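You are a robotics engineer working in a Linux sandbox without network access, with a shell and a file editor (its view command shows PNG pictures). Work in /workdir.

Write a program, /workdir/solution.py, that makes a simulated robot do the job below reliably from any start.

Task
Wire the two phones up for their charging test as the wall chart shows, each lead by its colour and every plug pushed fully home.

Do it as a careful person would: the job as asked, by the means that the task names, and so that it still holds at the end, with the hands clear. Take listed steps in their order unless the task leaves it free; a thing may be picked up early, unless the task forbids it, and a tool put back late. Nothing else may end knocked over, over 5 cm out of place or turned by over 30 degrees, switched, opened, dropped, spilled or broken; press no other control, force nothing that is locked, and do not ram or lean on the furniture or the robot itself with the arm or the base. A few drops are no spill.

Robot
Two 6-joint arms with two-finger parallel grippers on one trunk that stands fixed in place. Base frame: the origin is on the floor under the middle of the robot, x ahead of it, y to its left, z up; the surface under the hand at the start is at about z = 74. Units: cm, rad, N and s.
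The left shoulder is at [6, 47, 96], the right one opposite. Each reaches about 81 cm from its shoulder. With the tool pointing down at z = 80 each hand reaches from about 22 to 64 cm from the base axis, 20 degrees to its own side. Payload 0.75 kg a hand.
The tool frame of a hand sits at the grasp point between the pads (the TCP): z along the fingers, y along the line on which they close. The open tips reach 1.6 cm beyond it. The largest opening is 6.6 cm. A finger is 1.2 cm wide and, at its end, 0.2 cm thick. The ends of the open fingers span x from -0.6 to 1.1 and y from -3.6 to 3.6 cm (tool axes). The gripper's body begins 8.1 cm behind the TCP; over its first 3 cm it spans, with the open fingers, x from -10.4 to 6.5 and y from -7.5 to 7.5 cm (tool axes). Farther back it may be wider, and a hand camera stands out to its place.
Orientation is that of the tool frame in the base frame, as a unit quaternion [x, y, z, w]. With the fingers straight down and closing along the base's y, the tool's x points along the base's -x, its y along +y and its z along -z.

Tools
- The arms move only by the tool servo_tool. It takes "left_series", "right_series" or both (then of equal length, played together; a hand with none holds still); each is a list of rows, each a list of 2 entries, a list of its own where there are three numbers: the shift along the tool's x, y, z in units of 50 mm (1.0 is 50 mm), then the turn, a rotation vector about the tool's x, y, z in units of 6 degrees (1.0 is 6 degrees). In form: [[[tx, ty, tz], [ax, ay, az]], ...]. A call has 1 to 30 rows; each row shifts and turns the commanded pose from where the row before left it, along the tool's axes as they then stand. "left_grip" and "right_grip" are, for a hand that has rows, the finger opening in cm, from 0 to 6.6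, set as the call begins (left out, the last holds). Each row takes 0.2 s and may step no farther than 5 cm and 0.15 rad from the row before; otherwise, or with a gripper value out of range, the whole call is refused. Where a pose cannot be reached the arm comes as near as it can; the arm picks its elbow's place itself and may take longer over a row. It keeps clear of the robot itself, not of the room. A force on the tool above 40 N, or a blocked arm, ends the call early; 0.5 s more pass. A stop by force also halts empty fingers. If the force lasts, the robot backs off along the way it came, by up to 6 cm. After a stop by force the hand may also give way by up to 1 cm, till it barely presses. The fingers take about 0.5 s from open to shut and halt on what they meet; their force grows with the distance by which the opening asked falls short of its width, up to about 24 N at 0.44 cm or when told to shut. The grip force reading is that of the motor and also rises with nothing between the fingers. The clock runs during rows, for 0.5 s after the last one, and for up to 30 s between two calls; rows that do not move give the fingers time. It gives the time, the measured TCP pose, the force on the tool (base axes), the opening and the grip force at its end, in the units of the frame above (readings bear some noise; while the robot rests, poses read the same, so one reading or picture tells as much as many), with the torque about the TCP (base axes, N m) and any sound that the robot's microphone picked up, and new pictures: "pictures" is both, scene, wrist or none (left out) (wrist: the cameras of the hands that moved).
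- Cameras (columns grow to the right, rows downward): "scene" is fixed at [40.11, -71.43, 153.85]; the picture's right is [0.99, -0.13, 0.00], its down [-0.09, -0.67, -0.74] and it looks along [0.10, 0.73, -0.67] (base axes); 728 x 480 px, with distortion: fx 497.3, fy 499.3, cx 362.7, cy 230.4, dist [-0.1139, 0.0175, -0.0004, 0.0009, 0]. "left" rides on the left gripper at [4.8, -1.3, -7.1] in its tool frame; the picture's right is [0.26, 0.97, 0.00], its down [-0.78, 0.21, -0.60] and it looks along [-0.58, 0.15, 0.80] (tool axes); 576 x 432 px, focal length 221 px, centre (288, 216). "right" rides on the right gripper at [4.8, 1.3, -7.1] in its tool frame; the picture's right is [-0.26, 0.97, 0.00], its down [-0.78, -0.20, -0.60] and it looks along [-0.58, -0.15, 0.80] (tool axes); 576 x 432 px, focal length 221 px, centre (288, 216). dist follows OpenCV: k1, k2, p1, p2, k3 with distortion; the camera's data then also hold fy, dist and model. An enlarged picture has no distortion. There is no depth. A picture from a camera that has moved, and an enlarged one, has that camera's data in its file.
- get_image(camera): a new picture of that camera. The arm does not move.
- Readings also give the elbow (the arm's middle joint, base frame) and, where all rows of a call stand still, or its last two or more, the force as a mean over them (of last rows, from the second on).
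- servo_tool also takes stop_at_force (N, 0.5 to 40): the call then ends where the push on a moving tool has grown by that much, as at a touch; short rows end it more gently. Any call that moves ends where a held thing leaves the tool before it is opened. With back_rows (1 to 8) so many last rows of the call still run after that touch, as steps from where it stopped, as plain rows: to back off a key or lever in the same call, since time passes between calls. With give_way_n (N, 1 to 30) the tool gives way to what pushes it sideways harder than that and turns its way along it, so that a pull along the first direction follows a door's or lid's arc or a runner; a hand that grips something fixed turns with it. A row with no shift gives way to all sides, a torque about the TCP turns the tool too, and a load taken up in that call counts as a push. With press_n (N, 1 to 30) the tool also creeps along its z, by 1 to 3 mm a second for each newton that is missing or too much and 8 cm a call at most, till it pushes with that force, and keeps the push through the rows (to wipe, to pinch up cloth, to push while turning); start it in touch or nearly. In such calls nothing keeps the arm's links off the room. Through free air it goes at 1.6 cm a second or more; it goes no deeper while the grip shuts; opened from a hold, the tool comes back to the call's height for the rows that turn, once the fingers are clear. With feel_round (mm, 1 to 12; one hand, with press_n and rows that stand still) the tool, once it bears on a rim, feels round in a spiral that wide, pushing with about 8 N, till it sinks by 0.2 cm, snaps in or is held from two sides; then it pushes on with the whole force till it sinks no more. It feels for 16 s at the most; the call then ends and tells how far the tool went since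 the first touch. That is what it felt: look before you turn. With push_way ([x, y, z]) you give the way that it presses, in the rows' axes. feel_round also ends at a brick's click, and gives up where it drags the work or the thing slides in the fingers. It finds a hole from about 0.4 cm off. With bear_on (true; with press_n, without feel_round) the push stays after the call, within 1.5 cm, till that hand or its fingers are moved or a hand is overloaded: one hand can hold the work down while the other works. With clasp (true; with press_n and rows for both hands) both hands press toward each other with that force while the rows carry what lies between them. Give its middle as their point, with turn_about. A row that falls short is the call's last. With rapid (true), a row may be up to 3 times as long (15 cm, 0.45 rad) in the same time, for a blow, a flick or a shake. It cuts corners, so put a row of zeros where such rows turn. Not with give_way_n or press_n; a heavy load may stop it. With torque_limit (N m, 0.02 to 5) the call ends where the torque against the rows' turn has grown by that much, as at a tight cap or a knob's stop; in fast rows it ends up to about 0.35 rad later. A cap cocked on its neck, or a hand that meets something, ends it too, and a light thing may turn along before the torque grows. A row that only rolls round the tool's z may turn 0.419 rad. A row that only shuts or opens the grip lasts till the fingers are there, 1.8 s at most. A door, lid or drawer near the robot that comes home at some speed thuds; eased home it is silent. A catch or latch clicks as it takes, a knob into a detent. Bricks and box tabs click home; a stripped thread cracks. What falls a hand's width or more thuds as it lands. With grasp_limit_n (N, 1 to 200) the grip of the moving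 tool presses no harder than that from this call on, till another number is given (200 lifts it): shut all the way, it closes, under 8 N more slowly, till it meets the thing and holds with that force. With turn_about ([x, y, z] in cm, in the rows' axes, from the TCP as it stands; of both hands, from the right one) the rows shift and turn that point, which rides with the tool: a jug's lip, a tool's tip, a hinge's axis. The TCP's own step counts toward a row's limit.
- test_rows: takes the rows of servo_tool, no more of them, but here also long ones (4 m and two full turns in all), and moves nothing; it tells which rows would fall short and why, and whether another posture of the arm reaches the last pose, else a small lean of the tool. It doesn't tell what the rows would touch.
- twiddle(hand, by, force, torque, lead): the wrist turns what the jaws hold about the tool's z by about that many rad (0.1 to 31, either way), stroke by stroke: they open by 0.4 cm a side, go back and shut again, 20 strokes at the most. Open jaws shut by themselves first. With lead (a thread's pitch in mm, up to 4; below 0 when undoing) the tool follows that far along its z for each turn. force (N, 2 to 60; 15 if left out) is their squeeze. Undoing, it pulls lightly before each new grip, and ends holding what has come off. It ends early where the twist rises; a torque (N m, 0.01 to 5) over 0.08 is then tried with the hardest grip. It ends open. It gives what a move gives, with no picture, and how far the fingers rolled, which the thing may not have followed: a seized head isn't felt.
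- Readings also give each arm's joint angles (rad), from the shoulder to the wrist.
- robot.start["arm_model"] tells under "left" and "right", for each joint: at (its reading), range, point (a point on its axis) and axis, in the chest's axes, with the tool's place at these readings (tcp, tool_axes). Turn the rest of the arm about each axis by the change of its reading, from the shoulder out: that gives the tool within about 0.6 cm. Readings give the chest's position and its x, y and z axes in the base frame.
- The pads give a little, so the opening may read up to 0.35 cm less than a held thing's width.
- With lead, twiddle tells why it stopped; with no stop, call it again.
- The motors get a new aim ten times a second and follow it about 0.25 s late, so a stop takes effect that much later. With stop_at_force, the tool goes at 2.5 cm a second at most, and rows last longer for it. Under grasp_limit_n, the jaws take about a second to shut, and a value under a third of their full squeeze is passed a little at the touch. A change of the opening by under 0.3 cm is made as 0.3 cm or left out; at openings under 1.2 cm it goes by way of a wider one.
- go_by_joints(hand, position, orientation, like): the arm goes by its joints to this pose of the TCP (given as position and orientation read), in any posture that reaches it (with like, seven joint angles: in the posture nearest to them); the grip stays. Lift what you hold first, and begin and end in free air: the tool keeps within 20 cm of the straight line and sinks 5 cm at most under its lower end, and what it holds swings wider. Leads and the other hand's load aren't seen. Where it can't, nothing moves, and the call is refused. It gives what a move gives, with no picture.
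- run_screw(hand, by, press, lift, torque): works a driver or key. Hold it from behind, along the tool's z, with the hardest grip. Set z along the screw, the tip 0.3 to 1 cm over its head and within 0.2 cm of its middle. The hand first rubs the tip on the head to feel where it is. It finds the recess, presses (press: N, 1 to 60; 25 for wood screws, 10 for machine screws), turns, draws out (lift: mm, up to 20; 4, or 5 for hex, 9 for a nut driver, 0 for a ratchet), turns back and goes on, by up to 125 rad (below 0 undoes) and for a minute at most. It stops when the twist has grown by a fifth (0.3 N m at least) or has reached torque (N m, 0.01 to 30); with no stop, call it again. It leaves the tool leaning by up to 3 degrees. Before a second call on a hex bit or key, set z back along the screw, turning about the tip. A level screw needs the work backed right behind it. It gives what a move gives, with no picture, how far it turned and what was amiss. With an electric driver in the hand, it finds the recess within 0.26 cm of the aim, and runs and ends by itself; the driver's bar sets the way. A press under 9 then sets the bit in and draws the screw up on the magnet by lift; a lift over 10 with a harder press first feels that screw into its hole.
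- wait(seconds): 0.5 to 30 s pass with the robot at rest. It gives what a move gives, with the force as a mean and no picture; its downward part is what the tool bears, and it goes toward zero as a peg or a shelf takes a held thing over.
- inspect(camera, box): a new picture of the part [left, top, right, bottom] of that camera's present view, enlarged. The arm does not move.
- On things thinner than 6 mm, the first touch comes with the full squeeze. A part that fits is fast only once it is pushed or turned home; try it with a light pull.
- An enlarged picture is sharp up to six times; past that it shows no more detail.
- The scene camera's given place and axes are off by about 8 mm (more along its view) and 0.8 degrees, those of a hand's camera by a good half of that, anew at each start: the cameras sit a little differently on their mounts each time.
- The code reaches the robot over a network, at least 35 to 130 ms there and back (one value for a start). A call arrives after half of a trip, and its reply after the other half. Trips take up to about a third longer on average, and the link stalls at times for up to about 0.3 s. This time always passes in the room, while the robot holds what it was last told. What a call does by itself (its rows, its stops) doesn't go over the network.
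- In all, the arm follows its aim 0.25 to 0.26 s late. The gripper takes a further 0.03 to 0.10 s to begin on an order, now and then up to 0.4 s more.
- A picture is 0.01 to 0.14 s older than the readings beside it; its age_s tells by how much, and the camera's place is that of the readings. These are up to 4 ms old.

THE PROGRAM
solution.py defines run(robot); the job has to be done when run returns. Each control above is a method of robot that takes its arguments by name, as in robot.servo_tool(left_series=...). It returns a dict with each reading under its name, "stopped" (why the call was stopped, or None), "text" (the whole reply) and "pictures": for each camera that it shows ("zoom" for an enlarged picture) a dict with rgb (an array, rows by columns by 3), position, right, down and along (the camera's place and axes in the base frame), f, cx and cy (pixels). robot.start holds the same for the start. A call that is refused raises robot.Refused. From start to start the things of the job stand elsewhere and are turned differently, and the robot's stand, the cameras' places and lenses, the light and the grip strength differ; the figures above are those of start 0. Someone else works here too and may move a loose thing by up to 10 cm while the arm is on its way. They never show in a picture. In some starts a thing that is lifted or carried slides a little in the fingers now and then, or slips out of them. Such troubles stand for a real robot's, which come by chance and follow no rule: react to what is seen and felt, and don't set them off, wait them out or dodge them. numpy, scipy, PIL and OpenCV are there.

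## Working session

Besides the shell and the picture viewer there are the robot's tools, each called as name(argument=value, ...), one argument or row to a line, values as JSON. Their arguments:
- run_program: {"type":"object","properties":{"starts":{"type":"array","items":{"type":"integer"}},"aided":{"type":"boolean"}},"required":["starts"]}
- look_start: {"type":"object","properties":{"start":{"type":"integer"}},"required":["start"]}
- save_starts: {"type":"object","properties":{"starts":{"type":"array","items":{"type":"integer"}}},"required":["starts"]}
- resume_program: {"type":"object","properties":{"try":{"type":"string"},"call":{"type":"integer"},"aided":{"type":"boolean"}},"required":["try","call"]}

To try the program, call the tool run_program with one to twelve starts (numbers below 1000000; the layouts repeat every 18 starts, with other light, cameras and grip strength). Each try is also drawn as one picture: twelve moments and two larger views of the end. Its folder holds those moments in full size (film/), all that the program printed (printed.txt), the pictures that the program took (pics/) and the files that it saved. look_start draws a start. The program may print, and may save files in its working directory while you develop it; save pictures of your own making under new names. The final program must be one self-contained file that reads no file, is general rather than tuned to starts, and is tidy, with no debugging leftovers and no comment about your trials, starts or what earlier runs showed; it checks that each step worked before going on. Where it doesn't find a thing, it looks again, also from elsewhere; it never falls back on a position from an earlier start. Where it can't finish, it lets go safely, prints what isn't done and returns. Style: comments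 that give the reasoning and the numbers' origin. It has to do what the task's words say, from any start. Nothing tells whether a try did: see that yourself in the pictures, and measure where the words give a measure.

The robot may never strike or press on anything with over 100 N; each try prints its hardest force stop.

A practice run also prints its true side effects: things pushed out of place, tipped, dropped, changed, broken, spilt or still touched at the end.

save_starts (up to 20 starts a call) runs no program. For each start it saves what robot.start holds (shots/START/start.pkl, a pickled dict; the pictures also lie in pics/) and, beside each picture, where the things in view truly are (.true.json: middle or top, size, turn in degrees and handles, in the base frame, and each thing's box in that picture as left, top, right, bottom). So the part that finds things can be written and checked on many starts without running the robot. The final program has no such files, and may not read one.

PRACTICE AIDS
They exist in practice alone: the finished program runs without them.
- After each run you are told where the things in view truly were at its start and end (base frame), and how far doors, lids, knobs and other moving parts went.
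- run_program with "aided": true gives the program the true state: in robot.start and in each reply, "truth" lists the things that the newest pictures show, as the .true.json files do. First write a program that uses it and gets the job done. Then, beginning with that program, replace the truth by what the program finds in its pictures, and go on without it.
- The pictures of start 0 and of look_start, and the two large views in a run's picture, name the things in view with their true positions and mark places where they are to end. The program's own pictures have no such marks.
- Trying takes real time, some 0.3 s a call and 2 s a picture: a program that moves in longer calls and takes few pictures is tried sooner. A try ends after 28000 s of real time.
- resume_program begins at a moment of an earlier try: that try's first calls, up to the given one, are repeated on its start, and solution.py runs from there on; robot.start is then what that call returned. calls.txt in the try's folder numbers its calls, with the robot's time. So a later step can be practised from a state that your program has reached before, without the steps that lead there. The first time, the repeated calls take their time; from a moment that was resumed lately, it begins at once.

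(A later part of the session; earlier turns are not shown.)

View /workdir/runs/026_start0/film.png

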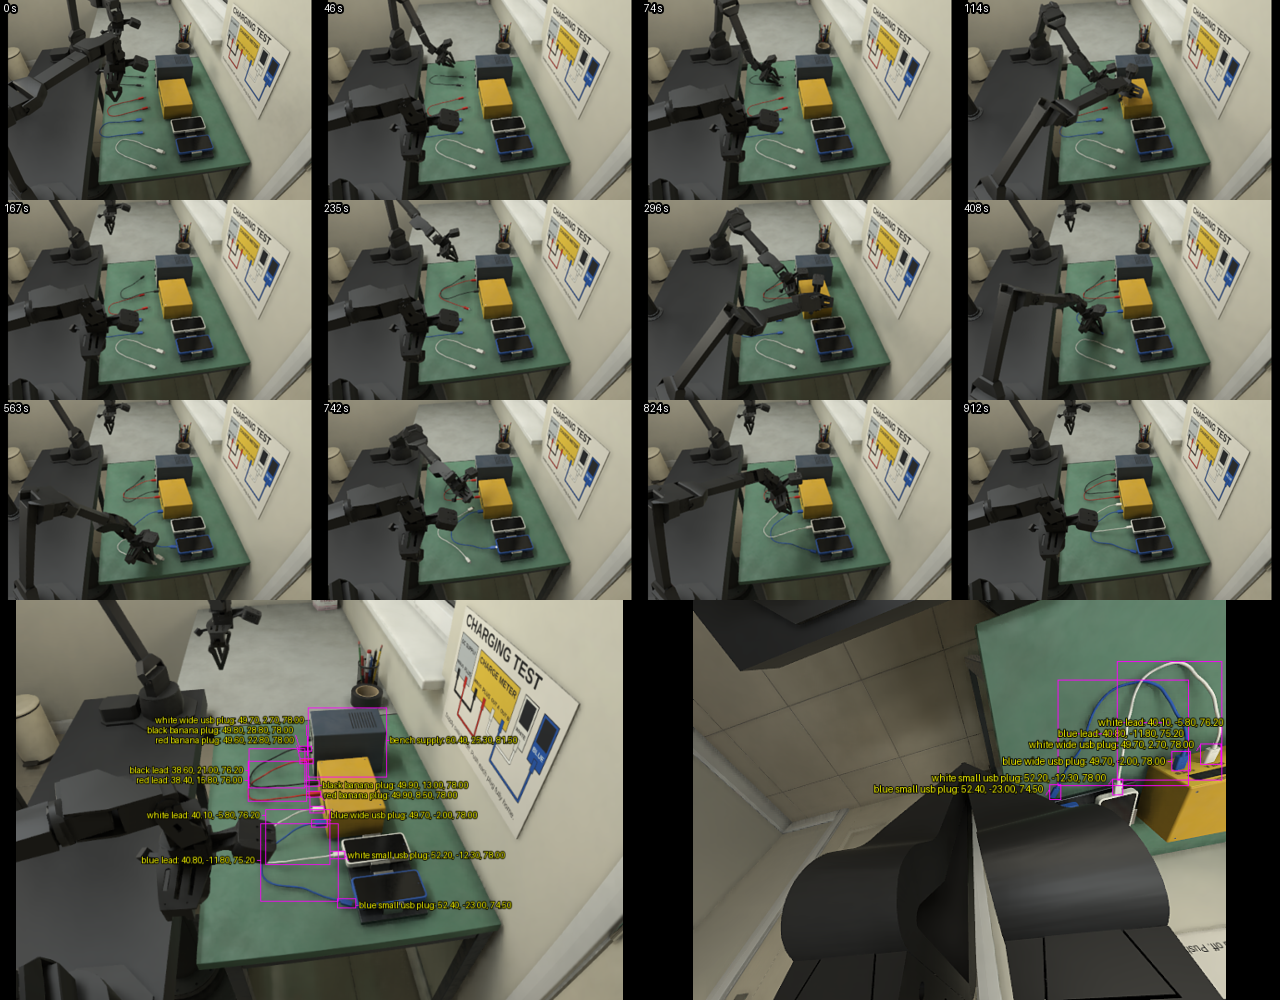

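```bash
cd /workdir && wc -l src/*.py tools/*.py
```

```text
    78 src/10_geom.py
   240 src/20_view.py
   167 src/30_shapes.py
   125 src/35_finding.py
   262 src/40_arm.py
   492 src/50_hand.py
   182 src/60_job.py
    58 tools/base.py
    28 tools/bundle.py
    92 tools/dev.py
     6 tools/dv.py
    72 tools/ef.py
    26 tools/exp10.py
    32 tools/exp11.py
    49 tools/exp12.py
    23 tools/exp7.py
    29 tools/exp8.py
    29 tools/exp9.py
    44 tools/holderm.py
    23 tools/holderm2.py
    38 tools/kfit.py
    24 tools/kin.py
    27 tools/lg.py
    16 tools/mont.py
     6 tools/off.py
    28 tools/plugm.py
    12 tools/replay13.py
    13 tools/t_col.py
    24 tools/t_find.py
    47 tools/t_hold.py
    30 tools/t_plan.py
    20 tools/t_tip.py
     7 tools/tt.py
     7 tools/tx.py
  2356 total
```

```bash
cd /workdir && cat src/50_hand.py
```

```text
# ---------------------------------------------------------------------------
# The leads' ends, and a hand that handles them.
# ---------------------------------------------------------------------------


class End:
    """One end of a lead, and the socket that the wall chart gives it."""

    def __init__(self, colour, shape, device, socket):
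        self.colour, self.shape, self.device, self.socket = colour, shape, device, socket
        self.place = shift(0, *SOCKETS[device][socket])
        self.roll = 0  # degrees: a round pin goes in at any roll, which frees the hand to lean sideways
        self.home = False
        self.trouble = "it was not tried"

    def __str__(self):
        return f"{self.colour} {self.shape.name} plug into {self.device} {self.socket}"

    def outline(self, view, where):
        """The plug's edges that can be seen past the fingers."""
        outline = self.shape.outline(view, where, PLUG_WEIGHTS[self.colour])
        points = carry(where, outline.points)
        # A black plug has no edge to show where a black finger is behind it.
        return outline[~(view.over_fingers(points) if self.colour == "black" else view.behind_fingers(points, 0.03))]

    def outline_at_socket(self, view, where):
        """Without the shoulder, which is lost against a socket of the plug's own colour."""
        outline = self.outline(view, where)
        return outline if self.shape is WIDE else outline[outline.points[:, 0] < -0.5]

    def grip(self, pitch):
        """The tool's pose in the plug's frame: finger ends level with its underside, well behind the shoulder."""
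        axes = hand_axes(pitch)
        corner = np.array([0.85 - self.shape.length, 0, -self.shape.height / 2])
        return pose(corner - carry(axes, FINGER_NEAR), axes[:3, :3])


DOWN = np.array([0.0, 0.0, -1.0])
CARRY_HEIGHT = 7.0  # of a plug's axis: over the plugs that are in, yet no long fall if it slips
LOOKOUT_HEIGHT = 11.0  # from here the camera sees the row of sockets under the shut fingers

# The hand as balls (x, y, z, radius) in tool axes: the fingers' backs and
# knuckles, the rail that they slide on, the two cameras and the wrist.
HAND_BALLS = np.array(
    [(-0.19 - 0.36 * back, y * (1 + 0.25 * back), 1.6 - back, 0.0) for back in range(7) for y in (-0.8, 0.8)]
    + [(x, y, -6.0, 1.9) for x in (-1, 1) for y in (-1.8, 1.8)] + [(0, y, -9.8, 2.2) for y in (-5.4, -2, 2, 5.4)]
    + [(4.8, 0, -8.5, 1.9), (-8.2, 0, -10, 2.6), (-4.5, 0, -11, 2.3), (0, 0, -13, 3.5), (0, 0, -19, 3.5)])
BULKY = HAND_BALLS[:, 3] > 0


def hands_apart(tools, other):
    """The gaps (cm) between a hand at each of these poses and the other one."""
    middles = carry_all(tools, HAND_BALLS[:, :3])
    return np.min([np.linalg.norm(middles - middle, axis=-1) - HAND_BALLS[:, 3] - radius
                   for middle, radius in zip(carry(other, HAND_BALLS[:, :3]), HAND_BALLS[:, 3])], axis=(0, -1))


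class Hand(Arm):
    """An arm at work on the bench.

    Its readings are off by degrees and centimetres, in a way of its own. So
    it keeps its own idea of where the devices are, and renews that from close
    by, where it sees the plug and the socket in one picture.
    """

    def __init__(self, robot, side):
        super().__init__(robot, side)
        self.sign = 1 if side == "left" else -1
        self.parking = shift(28, 38 * self.sign, 104) @ hand_axes(90)
        self.ready = self.joints_for(shift(35, 15 * self.sign, 98) @ hand_axes(90))
        self.parked = False
        self.devices = {}  # poses by name
        self.surveyed = set()  # the devices that this hand has seen for itself
        self.held = None  # the plug's pose in the tool's frame
        self.drag = np.zeros(6)  # the load that the joints' friction alone shows
        self.pressing = np.zeros(6)  # the force and torque last asked for
        self.way_back = []

    # -- Getting about --------------------------------------------------------

    def go(self, *targets, **options):
        if not self.travel(*targets, **options):
            raise Setback("the arm was held up on its way")

    def rise(self):
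        """Back away from the devices and up, from wherever the hand is."""
        x, _, z = self.tool[:3, 3]
        if z < 92:
            back = shift(x=-min(3.0, max(0.0, x - 40))) @ self.tool
            self.move(shift(z=1.5) @ back, shift(x=-1, z=94 - z) @ back, step=2.5)

    def park(self):
        for _ in range(3):
            if not self.parked:
                self.rise()
                self.parked = self.travel(shift(30, self.tool[1, 3], 102) @ hand_axes(90), self.parking, grip=FULL_OPEN)

    def clearance(self, tools, balls=HAND_BALLS):
        """The least gap (cm) between the hand at this pose, or at each of many, and a device."""
        middles = carry_all(np.asarray(tools), balls[:, :3])
        gaps = []
        for name, where in self.devices.items():
            for box in DEVICE_BOXES[name]:
                outside = np.maximum(carry(inverse(where), middles) @ box[:, :3].T + box[:, 3], 0)
                gaps.append(np.linalg.norm(outside, axis=-1) - balls[:, 3])
        return np.min(gaps, axis=(0, -1))

    def ease_of(self, *targets):
        """How well the arm can take these poses: 1 at best, 0 or less if it cannot."""
        worst, angles = 1.0, self.ready
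        for target in targets:
            if worst > 0:
                angles = self.chain.posture(target, angles)
                worst = min(worst, self.chain.ease(angles))
        return worst

    # -- Looking --------------------------------------------------------------

    def look_from(self, x, y, z, pitch):
        """Bring the camera to this place, or as near as the arm can, and take a whole picture."""
        self.rise()
        for nearer in (0, 5, 10, 15, 20):
            axes = hand_axes(pitch)
            target = pose((x - nearer / 2, y + nearer * self.sign, z) - carry(axes, self.mount[:3, 3]), axes[:3, :3])
            if self.ease_of(target) > 0.1:
                self.travel(target, rest=2, grip=FULL_OPEN)
                break
        return self.look()

    def socket(self, end):
        return self.devices[end.device] @ end.place @ turn("x", end.roll)

    def device_outline(self, name, plugs=()):
        """A device's edges that neither the fingers nor these (shape, pose) plugs hide."""
        def outline_of(view, where):
            outline = DEVICE_OUTLINES[name]
            points = carry(where, outline.points)
            hidden = view.behind_fingers(points, 0.12)
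            for shape, place in plugs:
                for solid in (*shape.solids.values(), shape.cord()):
                    hidden |= view.behind(points, solid, place, 0.08)
            return outline[~hidden]
        return outline_of

    def spot_device(self, view, name):
        """Seek a device all over a whole picture. True if it is found."""
        outline_of = self.device_outline(name)
        guess = slide_outline(view, outline_of, rough_device(view, name), 2.1, 0.3, (-3, -1.5, 0, 1.5, 3),
                              range(-24, 25, 6) if name == "supply" else range(-12, 13, 4))
        fit = fit_outline([view], outline_of, guess, spread(1.5, (4, 4, 5)), 0.5)
        keep(fit); note(self, "spot", name, six(fit.pose), fit.share(), fit.count())  #dev
        found = fit.share() > 0.58 and fit.count() > 65
        if found:
            self.devices[name] = fit.pose
            self.surveyed.add(name)
        return found

    def survey(self, names, y):
        """Find these devices, looking at their fronts from y first and then from elsewhere."""
        for aside in (0, 14, -14, 26, -26):
            missing = [name for name in names if name not in self.surveyed]
            if missing and -16 <= (y + aside) * self.sign <= 45:
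                view = self.look_from(29, y + aside, 101, 58 if (y + aside) * self.sign < 15 else 68)
                for name in missing:
                    self.spot_device(view, name)

    def see_plug(self, end, guess, reach, margin, turns=(0,)):
        """Look closely for a plug that lies near `guess`, and give its pose."""
        view = self.look_at(carry(guess, end.shape.box), margin)
        start = slide_outline(view, end.outline, guess, reach, reach / 14, (-reach, 0, reach), turns)
        fit = fit_outline([view], end.outline, start, spread(1.0, (4, 4, 8)), 0.3)
        keep(fit); note(self, "plug", six(fit.pose), fit.share(), fit.count())  #dev
        if fit.share() < 0.55 or fit.count() < 25:
            raise Setback("the plug is not where it was")
        return fit.pose

    def loose_plugs(self, end, plan, obstacles):
        """The plugs for this end that lie on the table in a whole picture, each checked in an enlarged one."""
        found = []
        for middle in plan.plugs(end.colour, obstacles)[:4]:
            close = self.look_at(carry(middle, spots((-3, 3), (-3, 3), 0)))
            fits = {}
            for shape in ((BANANA,) if end.shape is BANANA else (WIDE, SMALL)):
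                rival = End(end.colour, shape, end.device, end.socket)
                guess = middle @ shift(x=shape.length / 2)
                start = slide_outline(close, rival.outline, guess, 0.8, 0.08, (-2, 0, 2), range(-12, 13, 6))
                fits[shape] = fit_outline([close], rival.outline, start, spread(1.0, (3, 3, 8)), 0.3)
            best = max(fits, key=lambda shape: fits[shape].share())
            keep(fits[best]); note(self, "loose", end.colour, best.name, six(fits[best].pose), [round(f.share(), 2) for f in fits.values()], fits[best].count())  #dev
            if best is end.shape and fits[best].share() > 0.7 and fits[best].count() > 45:
                found.append(fits[best].pose)
            if len(found) == (2 if end.shape is BANANA else 1):
                break
        return found

    def see_held(self, end, outline_of, reach, view=None):
        """Measure anew how the plug sits in the fingers."""
        # The pads give by about 0.12 cm.
        if abs(self.opening - (end.shape.width - 0.12)) > 0.2:
            note(self, "opening", self.opening)  #dev
            raise Setback("the plug is not in the fingers")
        view = view or self.look_at(carry(self.tool @ self.held, end.shape.box), 0.6)
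        guess = view.tool @ self.held
        # Between flat pads the plug can only slide along them and pivot.
        trust = spread((reach, reach / 5, reach), (4 * reach, 12 * reach, 4 * reach))
        fit = fit_outline([view], outline_of, guess, trust, 0.15)
        if fit.share() < 0.75:
            for degrees in (0, -12, 12, -24, 24):
                pivoted = guess @ shift(x=-1.6) @ turn("y", degrees) @ shift(x=1.6)
                start = slide_outline(view, outline_of, pivoted, 0.5, 0.05, (-0.5, 0, 0.5))
                other = fit_outline([view], outline_of, start, np.maximum(trust, spread((0.4, 0, 0.4), (0, 6, 0))), 0.2)
                if other.count() > 1.15 * fit.count():
                    fit = other
        keep(fit)  #dev
        if fit.share() < 0.5 or fit.count() < 15:
            note(self, "held lost", fit.share(), fit.count())  #dev
            raise Setback("the plug cannot be made out in the fingers")
        change = inverse(self.held) @ inverse(view.tool) @ fit.pose  #dev
        if np.abs(twist(change) * [1, 1, 1, 3, 3, 3]).max() > 0.06 or fit.share() < 0.8: note(self, "held change", six(change), fit.share(), fit.count(), self.opening)  #dev
        self.held = inverse(view.tool) @ fit.pose

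    def tip(self, end):
        """The pose of the held plug's tip in the socket's frame."""
        return inverse(self.socket(end)) @ self.tool @ self.held @ shift(x=end.shape.tip)

    def see_socket(self, end, reach, seated):
        """Measure plug and device anew, and give the tip's pose."""
        plug = carry(self.tool @ self.held, end.shape.box)
        view = self.look_at(np.vstack([plug, carry(self.socket(end), spots(0, (-8, 8), (-3.8, 3.0)))]))
        self.see_held(end, end.outline_at_socket, 0.15, view)
        plugs = [(other.shape, self.socket(other)) for other in seated if other.device == end.device]
        outline_of = self.device_outline(end.device, plugs + [(end.shape, view.tool @ self.held)])
        guess = self.devices[end.device]
        start = slide_outline(view, outline_of, guess, reach, reach / 10, np.linspace(-reach, reach, 5),
                              (-4, 0, 4) if reach > 1.5 else (0,))
        fit = fit_outline([view], outline_of, start, spread(reach, 0.5 + 1.2 * reach), max(0.15, reach / 4))
        keep(fit)  #dev
        if fit.share() > 0.55 and fit.count() >= 8:
            self.devices[end.device] = fit.pose
        elif len(fit.parts) > 30 or reach > 1.5:
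            note(self, "socket lost", fit.share(), fit.count())  #dev
            raise Setback("the device is not where it was")
        tip = self.tip(end)
        note(self, "tip", six(tip), fit.share(), fit.count(), fit.count(end.socket))  #dev
        return tip

    # -- Taking a plug --------------------------------------------------------

    @staticmethod
    def hover(taking):
        """Back along the fingers from a grip: the camera sees little that is straight below the hand."""
        return shift(z=2.5) @ taking @ shift(z=-6.5)

    def taking_merit(self, taking):
        """How good this pose is for taking a plug from the table: 1 at best, 0 or less if impossible."""
        merit = min(1.0, self.clearance(taking) / 2.0)
        return min(merit, self.ease_of(shift(z=8) @ self.hover(taking), self.hover(taking), taking)) if merit > 0 else 0.0

    def putting_merit(self, end, pitch):
        """The same for putting the plug in with a grip at this pitch. It sits best in the fingers at 56 degrees."""
        grip = end.grip(pitch)
        seated = self.socket(end) @ grip
        # Shut on a plug that is home, the fingers are 0.7 cm from the front at best; the rest should keep 2 cm off.
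        merit = min(1.0, self.clearance(seated) / 0.7, self.clearance(shift(x=-2) @ seated, HAND_BALLS[BULKY]) / 2.0)
        if merit > 0:
            merit = min(merit, self.ease_of(self.lookout(end, inverse(grip)), shift(x=-6) @ seated, seated))
        return max(0.0, merit) * (1 - abs(pitch - 56) / 80) * (1 - abs(end.roll) / 120)

    def take(self, end, plug, pitch):
        """Grip the plug that was seen at `plug`, and lift it a little. Gives the pose where it lay."""
        grip = end.grip(pitch)
        hover = self.hover(plug @ grip)
        self.go(shift(z=8) @ hover, hover, rest=2, grip=end.shape.width + 2.0)
        plug = self.see_plug(end, plug, 2.4, 2.5, (-8, 0, 8))
        aim = shift(z=2.2) @ plug @ grip
        for attempt in range(4):
            self.arrive(aim, DOWN, 3.0)
            plug = self.see_plug(end, plug, 0.8, 1.0)
            ahead, aside, above = (inverse(plug) @ self.tool)[:3, 3] - grip[:3, 3]
            note(self, "take", six(inverse(plug) @ self.tool @ inverse(grip)), self.load[:3])  #dev
            if attempt and abs(ahead) < 0.3 and abs(aside) < 0.4 and above < 0.3:
                break
            # Aimed a little into the table, so that it stops the fingers at the right height.
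            aim = displaced(self.aim, difference(self.tool, shift(z=-0.25) @ plug @ grip))
        self.held = inverse(self.tool) @ plug
        self.held[1, 3] = 0
        self.play([], grip=0, rest=5)
        self.move(shift(z=3.5) @ self.tool, step=1.0, rest=2)
        self.see_held(end, end.outline, 0.6)
        return plug

    def carry_to(self, goal):
        """Carry the lifted plug to this pose of the tool, far enough back to pass the devices."""
        lift = max(0.0, TABLE + CARRY_HEIGHT - (self.tool @ self.held)[2, 3])
        balls = np.vstack([HAND_BALLS, np.r_[carry(self.held, (1.0, 0, 0)), 1.0]])
        for back in (0, 3, 6, 9):
            lifted = shift(-min(back, 3), 0, lift) @ self.tool
            between = shift(x=-back) @ displaced(lifted, difference(lifted, goal) / 2)
            way = [lifted, between, goal] if back else [lifted, goal]
            gaps = self.clearance(route(lifted, way, 2.0), balls)
            if gaps.min() > min(3.0, gaps[-1] - 0.3):
                break
        # Tipped down, the wrist stays bent where the arm would otherwise not get through.
        way = [max((tool @ turn("y", degrees) for degrees in (0, 10, 20)), key=lambda tipped: min(0.3, self.ease_of(tipped)))
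               for tool in way[:-1]]
        self.go(*way, goal, step=2.0, rest=2)

    def let_go(self, end):
        """Open the fingers and draw them back along the cord, clear of the knobs, then up."""
        back = -(self.tool @ self.held)[:3, 0]
        self.play([], grip=end.shape.width + 1.2, rest=3)
        self.held = None
        self.move(pose(1.5 * back) @ shift(z=0.8) @ self.aim, pose(4 * back) @ shift(z=5) @ self.aim, rest=2)

    def put_down(self, end, plug):
        """Lay the held plug on the table at this pose. The fingers are opened whatever happens."""
        try:
            if self.opening > 0.3:
                lying = plug @ inverse(self.held)
                self.carry_to(shift(z=CARRY_HEIGHT - 1) @ lying)
                self.move(displaced(self.aim, difference(self.tool, shift(z=0.2) @ lying)), step=1.0, rest=2)
        finally:
            self.let_go(end)

    # -- Putting it in --------------------------------------------------------

    def lookout(self, end, held):
        return self.socket(end) @ shift(-end.shape.tip - 5.5, 0, LOOKOUT_HEIGHT - end.place[2, 3]) @ inverse(held)

    def tool_at(self, end, depth, offset=(0, 0)):
        """The tool's pose with the plug square to its socket, its tip `depth` cm inside and `offset` (y, z) aside."""
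        return self.socket(end) @ shift(depth - end.shape.tip, *offset) @ inverse(self.held)

    def approach(self, end, depth, offset=(0, 0)):
        if self.clearance(self.tool_at(end, end.shape.tip)) < 0.15:
            raise Setback("the plug has slid too far in the fingers")
        aim = displaced(self.aim, difference(self.tool, self.tool_at(end, depth, offset)))
        if not self.arrive(aim, self.socket(end)[:3, 0], 2.0):
            raise Setback("the arm was held up before the socket")

    def bring(self, end, seated):
        """Carry the plug that was just lifted to 2.5 cm before its socket."""
        self.carry_to(self.lookout(end, self.held))
        self.see_socket(end, 2.5, seated)
        self.go(self.tool_at(end, -4.5), step=1.5)
        self.approach(end, -2.5)
        self.see_socket(end, 1.0, seated)

    def slip(self, end):
        """The way (y, z of the socket) in which the tip slides over the front when it is driven against it.

        The arm is stiff along itself and soft across, so it gives way sideways.
        """
        rates = self.socket(end)[:3, :3].T @ self.chain.forward(self.angles)[1][:3]
        give = rates @ (rates / STIFFNESS).T
        return unit(-give[1:, 0] / give[0, 0])

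    def sweep(self, end, seated, across):
        """Let the tip slide over the hole, `across` cm beside its middle, so that it drops in.

        The hole leaves 0.5 mm all round, less than the arm can be placed to. A
        slide finds it from 1.2 mm beside its line and anywhere along it.
        Gives the tip's pose in the socket's frame, or None if it slid past.
        """
        along = self.slip(end)
        aside = np.array([-along[1], along[0]])
        offset = across * aside - 0.28 * along
        for _ in range(6):
            # Come in by stages: the depth is the least certain of what is seen.
            first = self.tip(end)[0, 3] < -1.5
            self.approach(end, -0.9 if first else -0.45, offset)
            tip = self.see_socket(end, 0.6 if first else 0.4, seated)
            miss = offset - tip[1:3, 3]
            if (abs(miss @ aside) < 0.1 and abs(miss @ along) < 0.16 and -0.7 < tip[0, 3] < -0.1
                    and np.abs(twist(tip)[3:]).max() < np.radians(2)):
                break
        self.drag, axes = self.load, self.socket(end)[:3, :3]
        steps = np.arange(0.13, 0.85 - tip[0, 3], 0.13)
        self.play([pose(axes @ (step, *(miss * min(1.0, step / 0.4)))) @ self.aim for step in steps], rest=3)
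        tip = self.see_socket(end, 0.4, seated)
        note(self, "SWEEP", across, along, tip[:3, 3], axes.T @ (self.load - self.drag)[:3])  #dev
        return tip if tip[0, 3] > 0.35 or (tip[1:3, 3] @ along < 0.2 and np.hypot(*tip[1:3, 3]) < 0.35) else None

    def bear(self, point, force, wiggle=()):
        """Press with `force` (N) at `point`, beyond the joints' drag. `wiggle`: degrees to roll the wrist by, in turn.

        The readings scatter by 1.5 N, so only part of what they show amiss is made good at a time.
        """
        wanted = self.wrench(point, force)
        aim = self.sprung(self.aim, wanted - self.pressing + 0.6 * (self.pressing + self.load - self.drag))
        self.pressing = wanted
        return self.move(*(aim @ turn("z", degrees) for degrees in wiggle), aim, step=1.2, rest=3)

    def push_home(self, end, seated, tip):
        """Push straight, harder by steps, till the plug snaps in. True if it is home.

        A plug snaps at 13 to 16 N, and the supply and the holder slide at about
        17. The wiggle takes off some friction, and leaning down adds to their grip.
        """
        self.pressing, self.sounds, start = self.drag - self.load, [], self.socket(end)
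        for force in (6, 8, 10, 11.5, 13, 14, 15, 16, 17, 18.5, 20, 22):
            # In the hole's mouth the tip is steered to the middle.
            axes = self.socket(end)[:3, :3]
            sideways = -axes[:, 1:] @ unit(tip[1:3, 3]) if tip[0, 3] < 0.25 else DOWN
            went = self.bear(carry(self.socket(end), tip[:3, 3]), force * axes[:, 0] + 2.0 * sideways, (3, -3, 3, -3))
            snapped = any("snap" in sound for sound in self.sounds)
            if snapped:
                self.relax()
            tip = self.see_socket(end, 0.6, seated)
            slid = np.linalg.norm(self.socket(end)[:3, 3] - start[:3, 3])
            note(self, "push", force, tip[:3, 3], self.socket(end)[:3, :3].T @ (self.load - self.drag)[:3], "slid", slid, snapped)  #dev
            if snapped:
                return tip[0, 3] > end.shape.tip - 0.3
            if not went or slid > 1.2 or (force >= 10 and tip[0, 3] < 0.2):
                break
        return False

    def draw_out(self, end):
        """Back off from the socket, to where the plug hangs free."""
        self.relax()
        self.move(displaced(self.aim, difference(self.tool, self.tool_at(end, -1.2))), step=0.7, rest=2)

    def put_in(self, end, seated):
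        for across in (0, 0.1, -0.1, 0.04, -0.19, 0.19, -0.04, 0.28, -0.28):
            tip = self.sweep(end, seated, across)
            if tip is not None:
                start = self.socket(end)
                if self.push_home(end, seated, tip):
                    return
                if np.linalg.norm(self.socket(end)[:3, 3] - start[:3, 3]) > 1.0:
                    raise Setback("the device slides away before the plug is home")
            self.draw_out(end)
            self.see_socket(end, 0.6, seated)
        raise Setback("the plug does not go in")

    # -- Holding the meter down -----------------------------------------------

    def holds(self):
        """Tool poses within reach that set the fingers' ends on the meter's top, and their y on the meter."""
        depth, half, height = DEVICE_SIZES["meter"]
        places = spots(np.linspace(2.5, depth - 2, 5), np.linspace(2 - half, half - 2, 9), height)
        points, shoulder = carry(self.devices["meter"], places), self.chain.points[1]
        outward = np.degrees(np.arctan2(*(points.mean(0) - shoulder)[1::-1]))
        tools = []
        for inward, pitch, roll in spots((-15, 0, 15, 30, 45, 60), (20, 30, 42, 55), (-60, -30, 0, 30, 60)):
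            axes = turn("z", outward - self.sign * inward) @ hand_axes(pitch) @ turn("z", roll)
            tools += [pose(point, axes[:3, :3]) for point in points - carry(axes, FINGER_NEAR)]
        tools, sides = np.array(tools), np.resize(places[:, 1], len(tools))
        # The wrist is 20 cm behind the TCP; at 60.6 cm from the shoulder the elbow is straight.
        near = np.linalg.norm(tools[:, :3, 3] - 20 * tools[:, :3, 2] - shoulder, axis=1) < 59
        return tools[near], sides[near]

    def best_hold(self, end, other, holds):
        """Where to press on the meter while the other hand is at `other`: (merit up to 1, tool pose or None).

        The nearer to the plug's line, the less the meter can turn about the fingers.
        """
        tools, sides = holds
        if len(tools):
            gaps = np.minimum(hands_apart(tools, other), 1.5 + self.clearance(tools, HAND_BALLS[BULKY]))
            askew = np.abs(tools[:, 2, 1]) + np.abs(tools[:, 2, 2] + 0.67)
            merits = np.minimum(gaps, 5.0) / 5.0 * (1 - np.abs(sides - end.place[1, 3]) / 50 - askew / 5)
            for index in np.argsort(-merits)[:60]:
                if gaps[index] > 1.0 and self.ease_of(*self.hold_way(tools[index])) > 0.15:
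                    self.gap = gaps[index]  #dev
                    return merits[index], tools[index]
        return 0.0, None

    def hold_way(self, tool):
        """From its own side and from above, over the supply's top."""
        above = shift(z=4.0) @ tool
        return [shift(-3, 14 * self.sign, 10) @ above, shift(z=5) @ above @ shift(z=-3), above, tool]

    def hold_down(self, tool):
        """Set the shut fingers on the meter and press down with 20 N, which trebles its grip on the mat."""
        self.parked = False
        self.way_back = self.hold_way(tool)[-2::-1]
        self.go(*self.way_back[::-1], grip=0)
        self.move(shift(z=-3.0) @ tool, step=0.7, rest=2)
        note(self, "hold touch", difference(self.tool, self.aim)[:3], self.load[:3], self.gap)  #dev
        self.drag, self.pressing = np.zeros(6), -self.load
        for _ in range(2):
            self.bear(carry(self.tool, FINGER_NEAR), 20 * DOWN)
        note(self, "hold", difference(tool, self.tool)[:3], self.load[:3])  #dev
        if self.load[2] < 12 or abs(self.tool[2, 3] - tool[2, 3]) > 4:
            raise Setback("the other hand cannot hold the meter down")

    def release(self):
        self.relax()
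        self.move(shift(z=3) @ self.aim)
        self.parked = self.travel(*self.way_back, self.parking)
```

```bash
cd /workdir && cat src/60_job.py; cat tools/build.sh; cat tools/dev.py
```

```text
# ---------------------------------------------------------------------------
# The job.
# ---------------------------------------------------------------------------


def wall_chart():
    return [End("black", BANANA, "supply", "MINUS"), End("black", BANANA, "meter", "MINUS"),
            End("red", BANANA, "supply", "PLUS"), End("red", BANANA, "meter", "PLUS"),
            End("blue", WIDE, "meter", "OUT B"), End("blue", SMALL, "holder", "blue phone"),
            End("white", WIDE, "meter", "OUT A"), End("white", SMALL, "holder", "white phone")]


class Job:
    def __init__(self, robot):
        self.hands = [Hand(robot, side) for side in ("left", "right")]
        self.ends = wall_chart()
        for hand, twin in zip(self.hands, self.hands[::-1]):
            hand.twin = twin
            hand.calibrate(robot.start["pictures"][hand.side])

    def use(self, hand):
        """Only one arm moves about over the bench at a time."""
        hand.twin.park()
        hand.parked = False
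        return hand

    def seated(self):
        return [end for end in self.ends if end.home]

    def survey(self):
        """Each hand finds the meter and the device on its own side, and takes the other's word for the third."""
        for hand, names in zip(self.hands[::-1], (("meter", "holder"), ("meter", "supply"))):
            if not hand.surveyed.issuperset(names):
                self.use(hand).survey(names, 10 * hand.sign)
        for hand in self.hands:
            for name in hand.twin.surveyed - hand.surveyed:
                hand.devices[name] = hand.twin.devices[name]

    def obstacles(self, hand):
        solids = [(box_solid((-0.8, -half - 0.8, 0), (depth + 0.8, half + 0.8, height + 0.5)), hand.devices[name])
                  for name, (depth, half, height) in DEVICE_SIZES.items() if name in hand.devices]
        plug = box_solid((-4.5, -1.6, -1.5), (0, 1.6, 1.5))
        return solids + [(plug, hand.socket(end)) for end in self.seated() if end.device in hand.devices]

    def find(self, hand, end, y):
        """Look for the loose plug, from over y first. Gives its pose and the plan that it is in, or None."""
        for x, aside in ((40, 0), (47, 12), (47, -12), (33, 0), (40, 26), (40, -26)):
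            if -14 <= (y + aside) * hand.sign <= 48:
                plan = Plan(self.use(hand).look_from(x, y + aside, 108, 100))
                plugs = hand.loose_plugs(end, plan, self.obstacles(hand))
                if plugs:
                    # The supply stands left of the meter: it takes the left plug, so the lead isn't twisted.
                    return max(plugs, key=lambda plug: plug[1, 3] * (1 if end.device == "supply" else -1)), plan
        return None

    def ways(self, hand, end):
        """The ways in which this hand can put this end in, with the other one's help at the meter.

        Each is (merit, pitch, roll), the best first. Under 40 degrees of pitch
        the hand's camera would sweep the table.
        """
        ways, helper = [], hand.twin
        if end.device in hand.surveyed:
            holds = helper.holds() if end.device == "meter" else None
            for end.roll in (0, -15, 15, -30, 30) if end.shape.round else (0,):
                for pitch in range(40, 77, 6):
                    merit = hand.putting_merit(end, pitch)
                    if merit > 0 and holds:
                        merit = np.sqrt(merit) * (0.1 + helper.best_hold(end, helper.socket(end) @ end.grip(pitch), holds)[0])
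                    if merit > 0:
                        ways.append((merit, pitch, end.roll))
            end.roll = 0
        return sorted(ways, reverse=True)

    @staticmethod
    def best_way(hand, end, ways, plug):
        """The best of these ways for a plug that lies at `plug`, or one of no merit."""
        takings = {pitch: max(0.0, hand.taking_merit(plug @ end.grip(pitch))) for pitch in {way[1] for way in ways}}
        return max([(merit * np.sqrt(takings[pitch]), pitch, roll) for merit, pitch, roll in ways], default=(0, 0, 0))

    def plug_in(self, hand, end, plug, pitch):
        seated, helper = self.seated(), hand.twin
        try:
            plug = hand.take(end, plug, pitch)
            hand.bring(end, seated)
            hold = None
            if end.device == "meter":
                hold = helper.best_hold(end, helper.socket(end) @ inverse(hand.held), helper.holds())[1]
            try:
                if hold is not None:
                    helper.hold_down(hold)
                hand.put_in(end, seated)
                end.home = True
            finally:
                if not end.home:
                    hand.draw_out(end)
                if hold is not None:
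                    helper.release()
            hand.let_go(end)
        finally:
            if hand.held is not None:
                hand.put_down(end, plug)

    def lay_aside(self, hand, end, plug, plan, ways):
        """Move a plug to a bare spot from which it can be put in. False if this hand cannot."""
        places = spots(np.arange(32, 48.0), np.arange(-40, 41.0), TABLE + end.shape.height / 2)
        socket = hand.socket(end)
        # It should lie free, and be moved no farther than need be: its lead drags the other plug along.
        worth = (np.minimum(plan.room(places - (1.5, 0, 0)), 3.5) - np.linalg.norm(places - plug[:3, 3], axis=1) / 25
                 - np.abs(places[:, 1] - socket[1, 3]) / 20)
        wanted = 0.6 * max(way[0] for way in sum(ways.values(), []))
        pitches = [pitch for pitch in (64, 56, 76, 88, 48, 40) if hand.taking_merit(plug @ end.grip(pitch)) > 0.05]
        for index in np.argsort(-worth)[:400:4] if pitches else ():
            place = upright(*places[index], heading(socket))
            # The two arms' readings differ by up to 3 cm, so the spot has to do with that much to spare.
            if any(all(self.best_way(putter, end, ways[putter][:6], shift(y=off) @ place)[0] > wanted for off in (-3, 3))
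                   for putter in self.hands):
                for pitch in pitches:
                    if hand.taking_merit(place @ end.grip(pitch)) > 0.1:
                        note(hand, "ASIDE", end, six(plug), six(place), pitch, plan.room(places - (1.5, 0, 0))[index])  #dev
                        try:
                            place[2, 3] = hand.take(end, plug, pitch)[2, 3]
                            plug = place
                        finally:
                            if hand.held is not None:
                                hand.put_down(end, plug)
                        return True
        return False

    def connect(self, end):
        """One try at this end: put its plug in, or else lay it where that can be done."""
        self.survey()
        if any(end.device not in hand.devices for hand in self.hands):
            raise Setback(f"the {end.device} is not to be seen")
        ways = {hand: self.ways(hand, end) for hand in self.hands}
        first, second = sorted(self.hands, key=ways.get, reverse=True)
        if not ways[first]:
            raise Setback("the socket cannot be reached")
        # A way that is far worse than the best one is not worth the move that it saves.
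        wanted = 0.4 * ways[first][0][0]
        y, seen = first.socket(end)[1, 3], False
        for hand in (first, second):
            found = self.find(hand, end, hand.sign * max(-10.0, y * hand.sign))
            if found:
                plug, plan = found
                y, seen = plug[1, 3], True
                merit, pitch, roll = self.best_way(hand, end, ways[hand], plug)
                note(hand, "PLAN", end, merit, pitch, roll, wanted)  #dev
                if merit > wanted:
                    end.roll = roll
                    return self.plug_in(hand, end, plug, pitch)
                if hand is second or self.best_way(second, end, ways[second], plug)[0] <= wanted:
                    if self.lay_aside(hand, end, plug, plan, ways):
                        return None
        raise Setback("the plug cannot be reached" if seen else "the plug is not to be seen")

    def do(self):
        for _ in range(3):
            for end in self.ends:
                for _ in range(2):
                    if not end.home:
                        try:
                            self.connect(end)
                        except Setback as setback:
                            note(self.hands[0], "SETBACK", end, setback)  #dev
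                            end.trouble = str(setback)
                            # Something may have been moved: look at the devices anew.
                            for hand in self.hands:
                                hand.surveyed.clear()
        for hand in self.hands:
            hand.park()
        for end in self.ends:
            if not end.home:
                print(f"Not done: {end}: {end.trouble}.")


def run(robot):
    robot = Log(robot)  #dev
    Job(robot).do()
    finish(robot)  #dev
#!/bin/bash
cd /workdir; cat src/[0-9]*.py tools/dev.py "$@" > solution.py
python3 -m py_compile solution.py

# ---- dev only ----
import pickle, sys
np.set_printoptions(precision=2, suppress=True, linewidth=170)
class Log:
    def __init__(self,robot):
        self.r=robot; self.start=robot.start; self.Refused=robot.Refused
        self.f=open('log.pkl','wb'); self.n=0; self.truth={}
        self._put('start',{},robot.start)
    def _put(self,name,kw,rep):
        d={k:v for k,v in rep.items() if k!='pictures'}
        if rep.get('truth'): self.truth=rep['truth']
        d['pictures']={c:{a:(b if a!='rgb' else cv2.imencode('.png',b)[1]) for a,b in p.items()} for c,p in (rep.get('pictures') or {}).items()}
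        for p in (rep.get('pictures') or {}).values(): p['call']=self.n
        pickle.dump((self.n,name,kw,d),self.f); self.f.flush()
    def __getattr__(self,name):
        def call(**kw):
            dump_state(self.n)
            rep=getattr(self.r,name)(**kw); self.n+=1; self._put(name,kw,rep)
            odd=[l for l in rep.get('text','').split('\n') if l and not l.startswith(('left_','right_','chest','clock','left joints','right joints')) and 'times; it has' not in l and name=='servo_tool']
            odd=[l[:110] for l in odd if not l.startswith('stops so far')]
            if odd and LOGF: print(f'   [{self.n}]',odd,file=LOGF,flush=True)
            return rep
        return call
_vinit=View.__init__
def _vi(self,picture,*a):
    _vinit(self,picture,*a); self.call=picture.get('call',-1)
View.__init__=_vi
def draw(view,outline,where,im=None):
    im=view.rgb.astype('u1').copy() if im is None else im
    if not len(outline.points): return im
    px,nr=normals_in(view,carry(where,outline.points),outline.tangents@where[:3,:3].T)
    ok=view.inside(px)
    if not ok.any(): return im
    off,found=find_edges(view,px[ok],nr[ok],outline.weights[ok],2.5)
    for u,o,f in zip(px[ok],off,found):
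        cv2.circle(im,(int(u[0]*16),int(u[1]*16)),18,(0,255,255) if f and abs(o)<1.2 else (255,0,255),-1,cv2.LINE_AA,4)
    return im
_fit=fit_outline
DRAWN={}
def fit_outline(views,outline_of,*a,**k):
    f=_fit(views,outline_of,*a,**k); f.dbg=(views,outline_of); return f
def keep(f,tag=''):
    views,outline_of=f.dbg
    for v in views:
        im=DRAWN[v.call]=draw(v,outline_of(v,f.pose),f.pose,DRAWN.get(v.call)); 
        import os; os.makedirs('dbg',exist_ok=True); cv2.imwrite(f'dbg/{v.call:04d}.jpg',im[...,::-1],[1,92])
def six(T):
    t=twist(T); return f'{t[:3]} {np.degrees(t[3:]).round(1)}'
def resumed(robot,run):
    """dev: make a resumed robot.start look like a full start"""
    import glob
    first=pickle.load(open(glob.glob(f'/workdir/runs/{run:03d}_*')[0]+'/log.pkl','rb'))[3]
    for p in first['pictures'].values(): p['rgb']=cv2.imdecode(p['rgb'],1)
    now=dict(robot.start); robot=Log(robot); robot.start=first
    arms={h:Arm(robot,h) for h in('left','right')}
    for h,a in arms.items(): a.calibrate(first['pictures'][h]); a.read(now); a.aim=a.tool
    return robot,arms
LOGF=None
def note(arm,*a):
    global LOGF
    LOGF=LOGF or open('notes.txt','w')
    print(arm.robot.n,arm.side[0].upper(),*[round(x,2) if isinstance(x,float) else x for x in a],file=LOGF,flush=True)
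def finish(robot):
    robot.get_image(camera='scene')

JOB=None; STATEF=None
_jinit=Job.__init__
def _ji(self,robot):
    global JOB
    _jinit(self,robot); JOB=self
Job.__init__=_ji
def dump_state(n,path='states.pkl'):
    global STATEF
    if JOB is None: return
    STATEF=STATEF or open(path,'wb')
    pickle.dump((n,[{k:v for k,v in h.__dict__.items() if k not in('robot','chain','reply','twin')} for h in JOB.hands],[e.home for e in JOB.ends]),STATEF); STATEF.flush()
def resume_job(robot,run,call):
    import glob
    d=glob.glob(f'/workdir/runs/{run:03d}_*')[0]
    first=pickle.load(open(d+'/log.pkl','rb'))[3]
    for p in first['pictures'].values(): p['rgb']=cv2.imdecode(p['rgb'],1)
    now=dict(robot.start); robot=Log(robot); robot.start=first
    job=Job(robot); f=open(d+'/states.pkl','rb')
    while True:
        n,hs,homes=pickle.load(f)
        if n==call: break
    for h,st in zip(job.hands,hs): h.__dict__.update(st); h.read(now)
    for e,o in zip(job.ends,homes): e.home=o
    return robot,job
def tr(robot,*keys):
    return [(t['name'][:11],t['centre'],t.get('yaw'),t.get('tilt')) for t in robot.truth if any(k in t['name'] for k in keys) and 'lead' not in t['name']]
```

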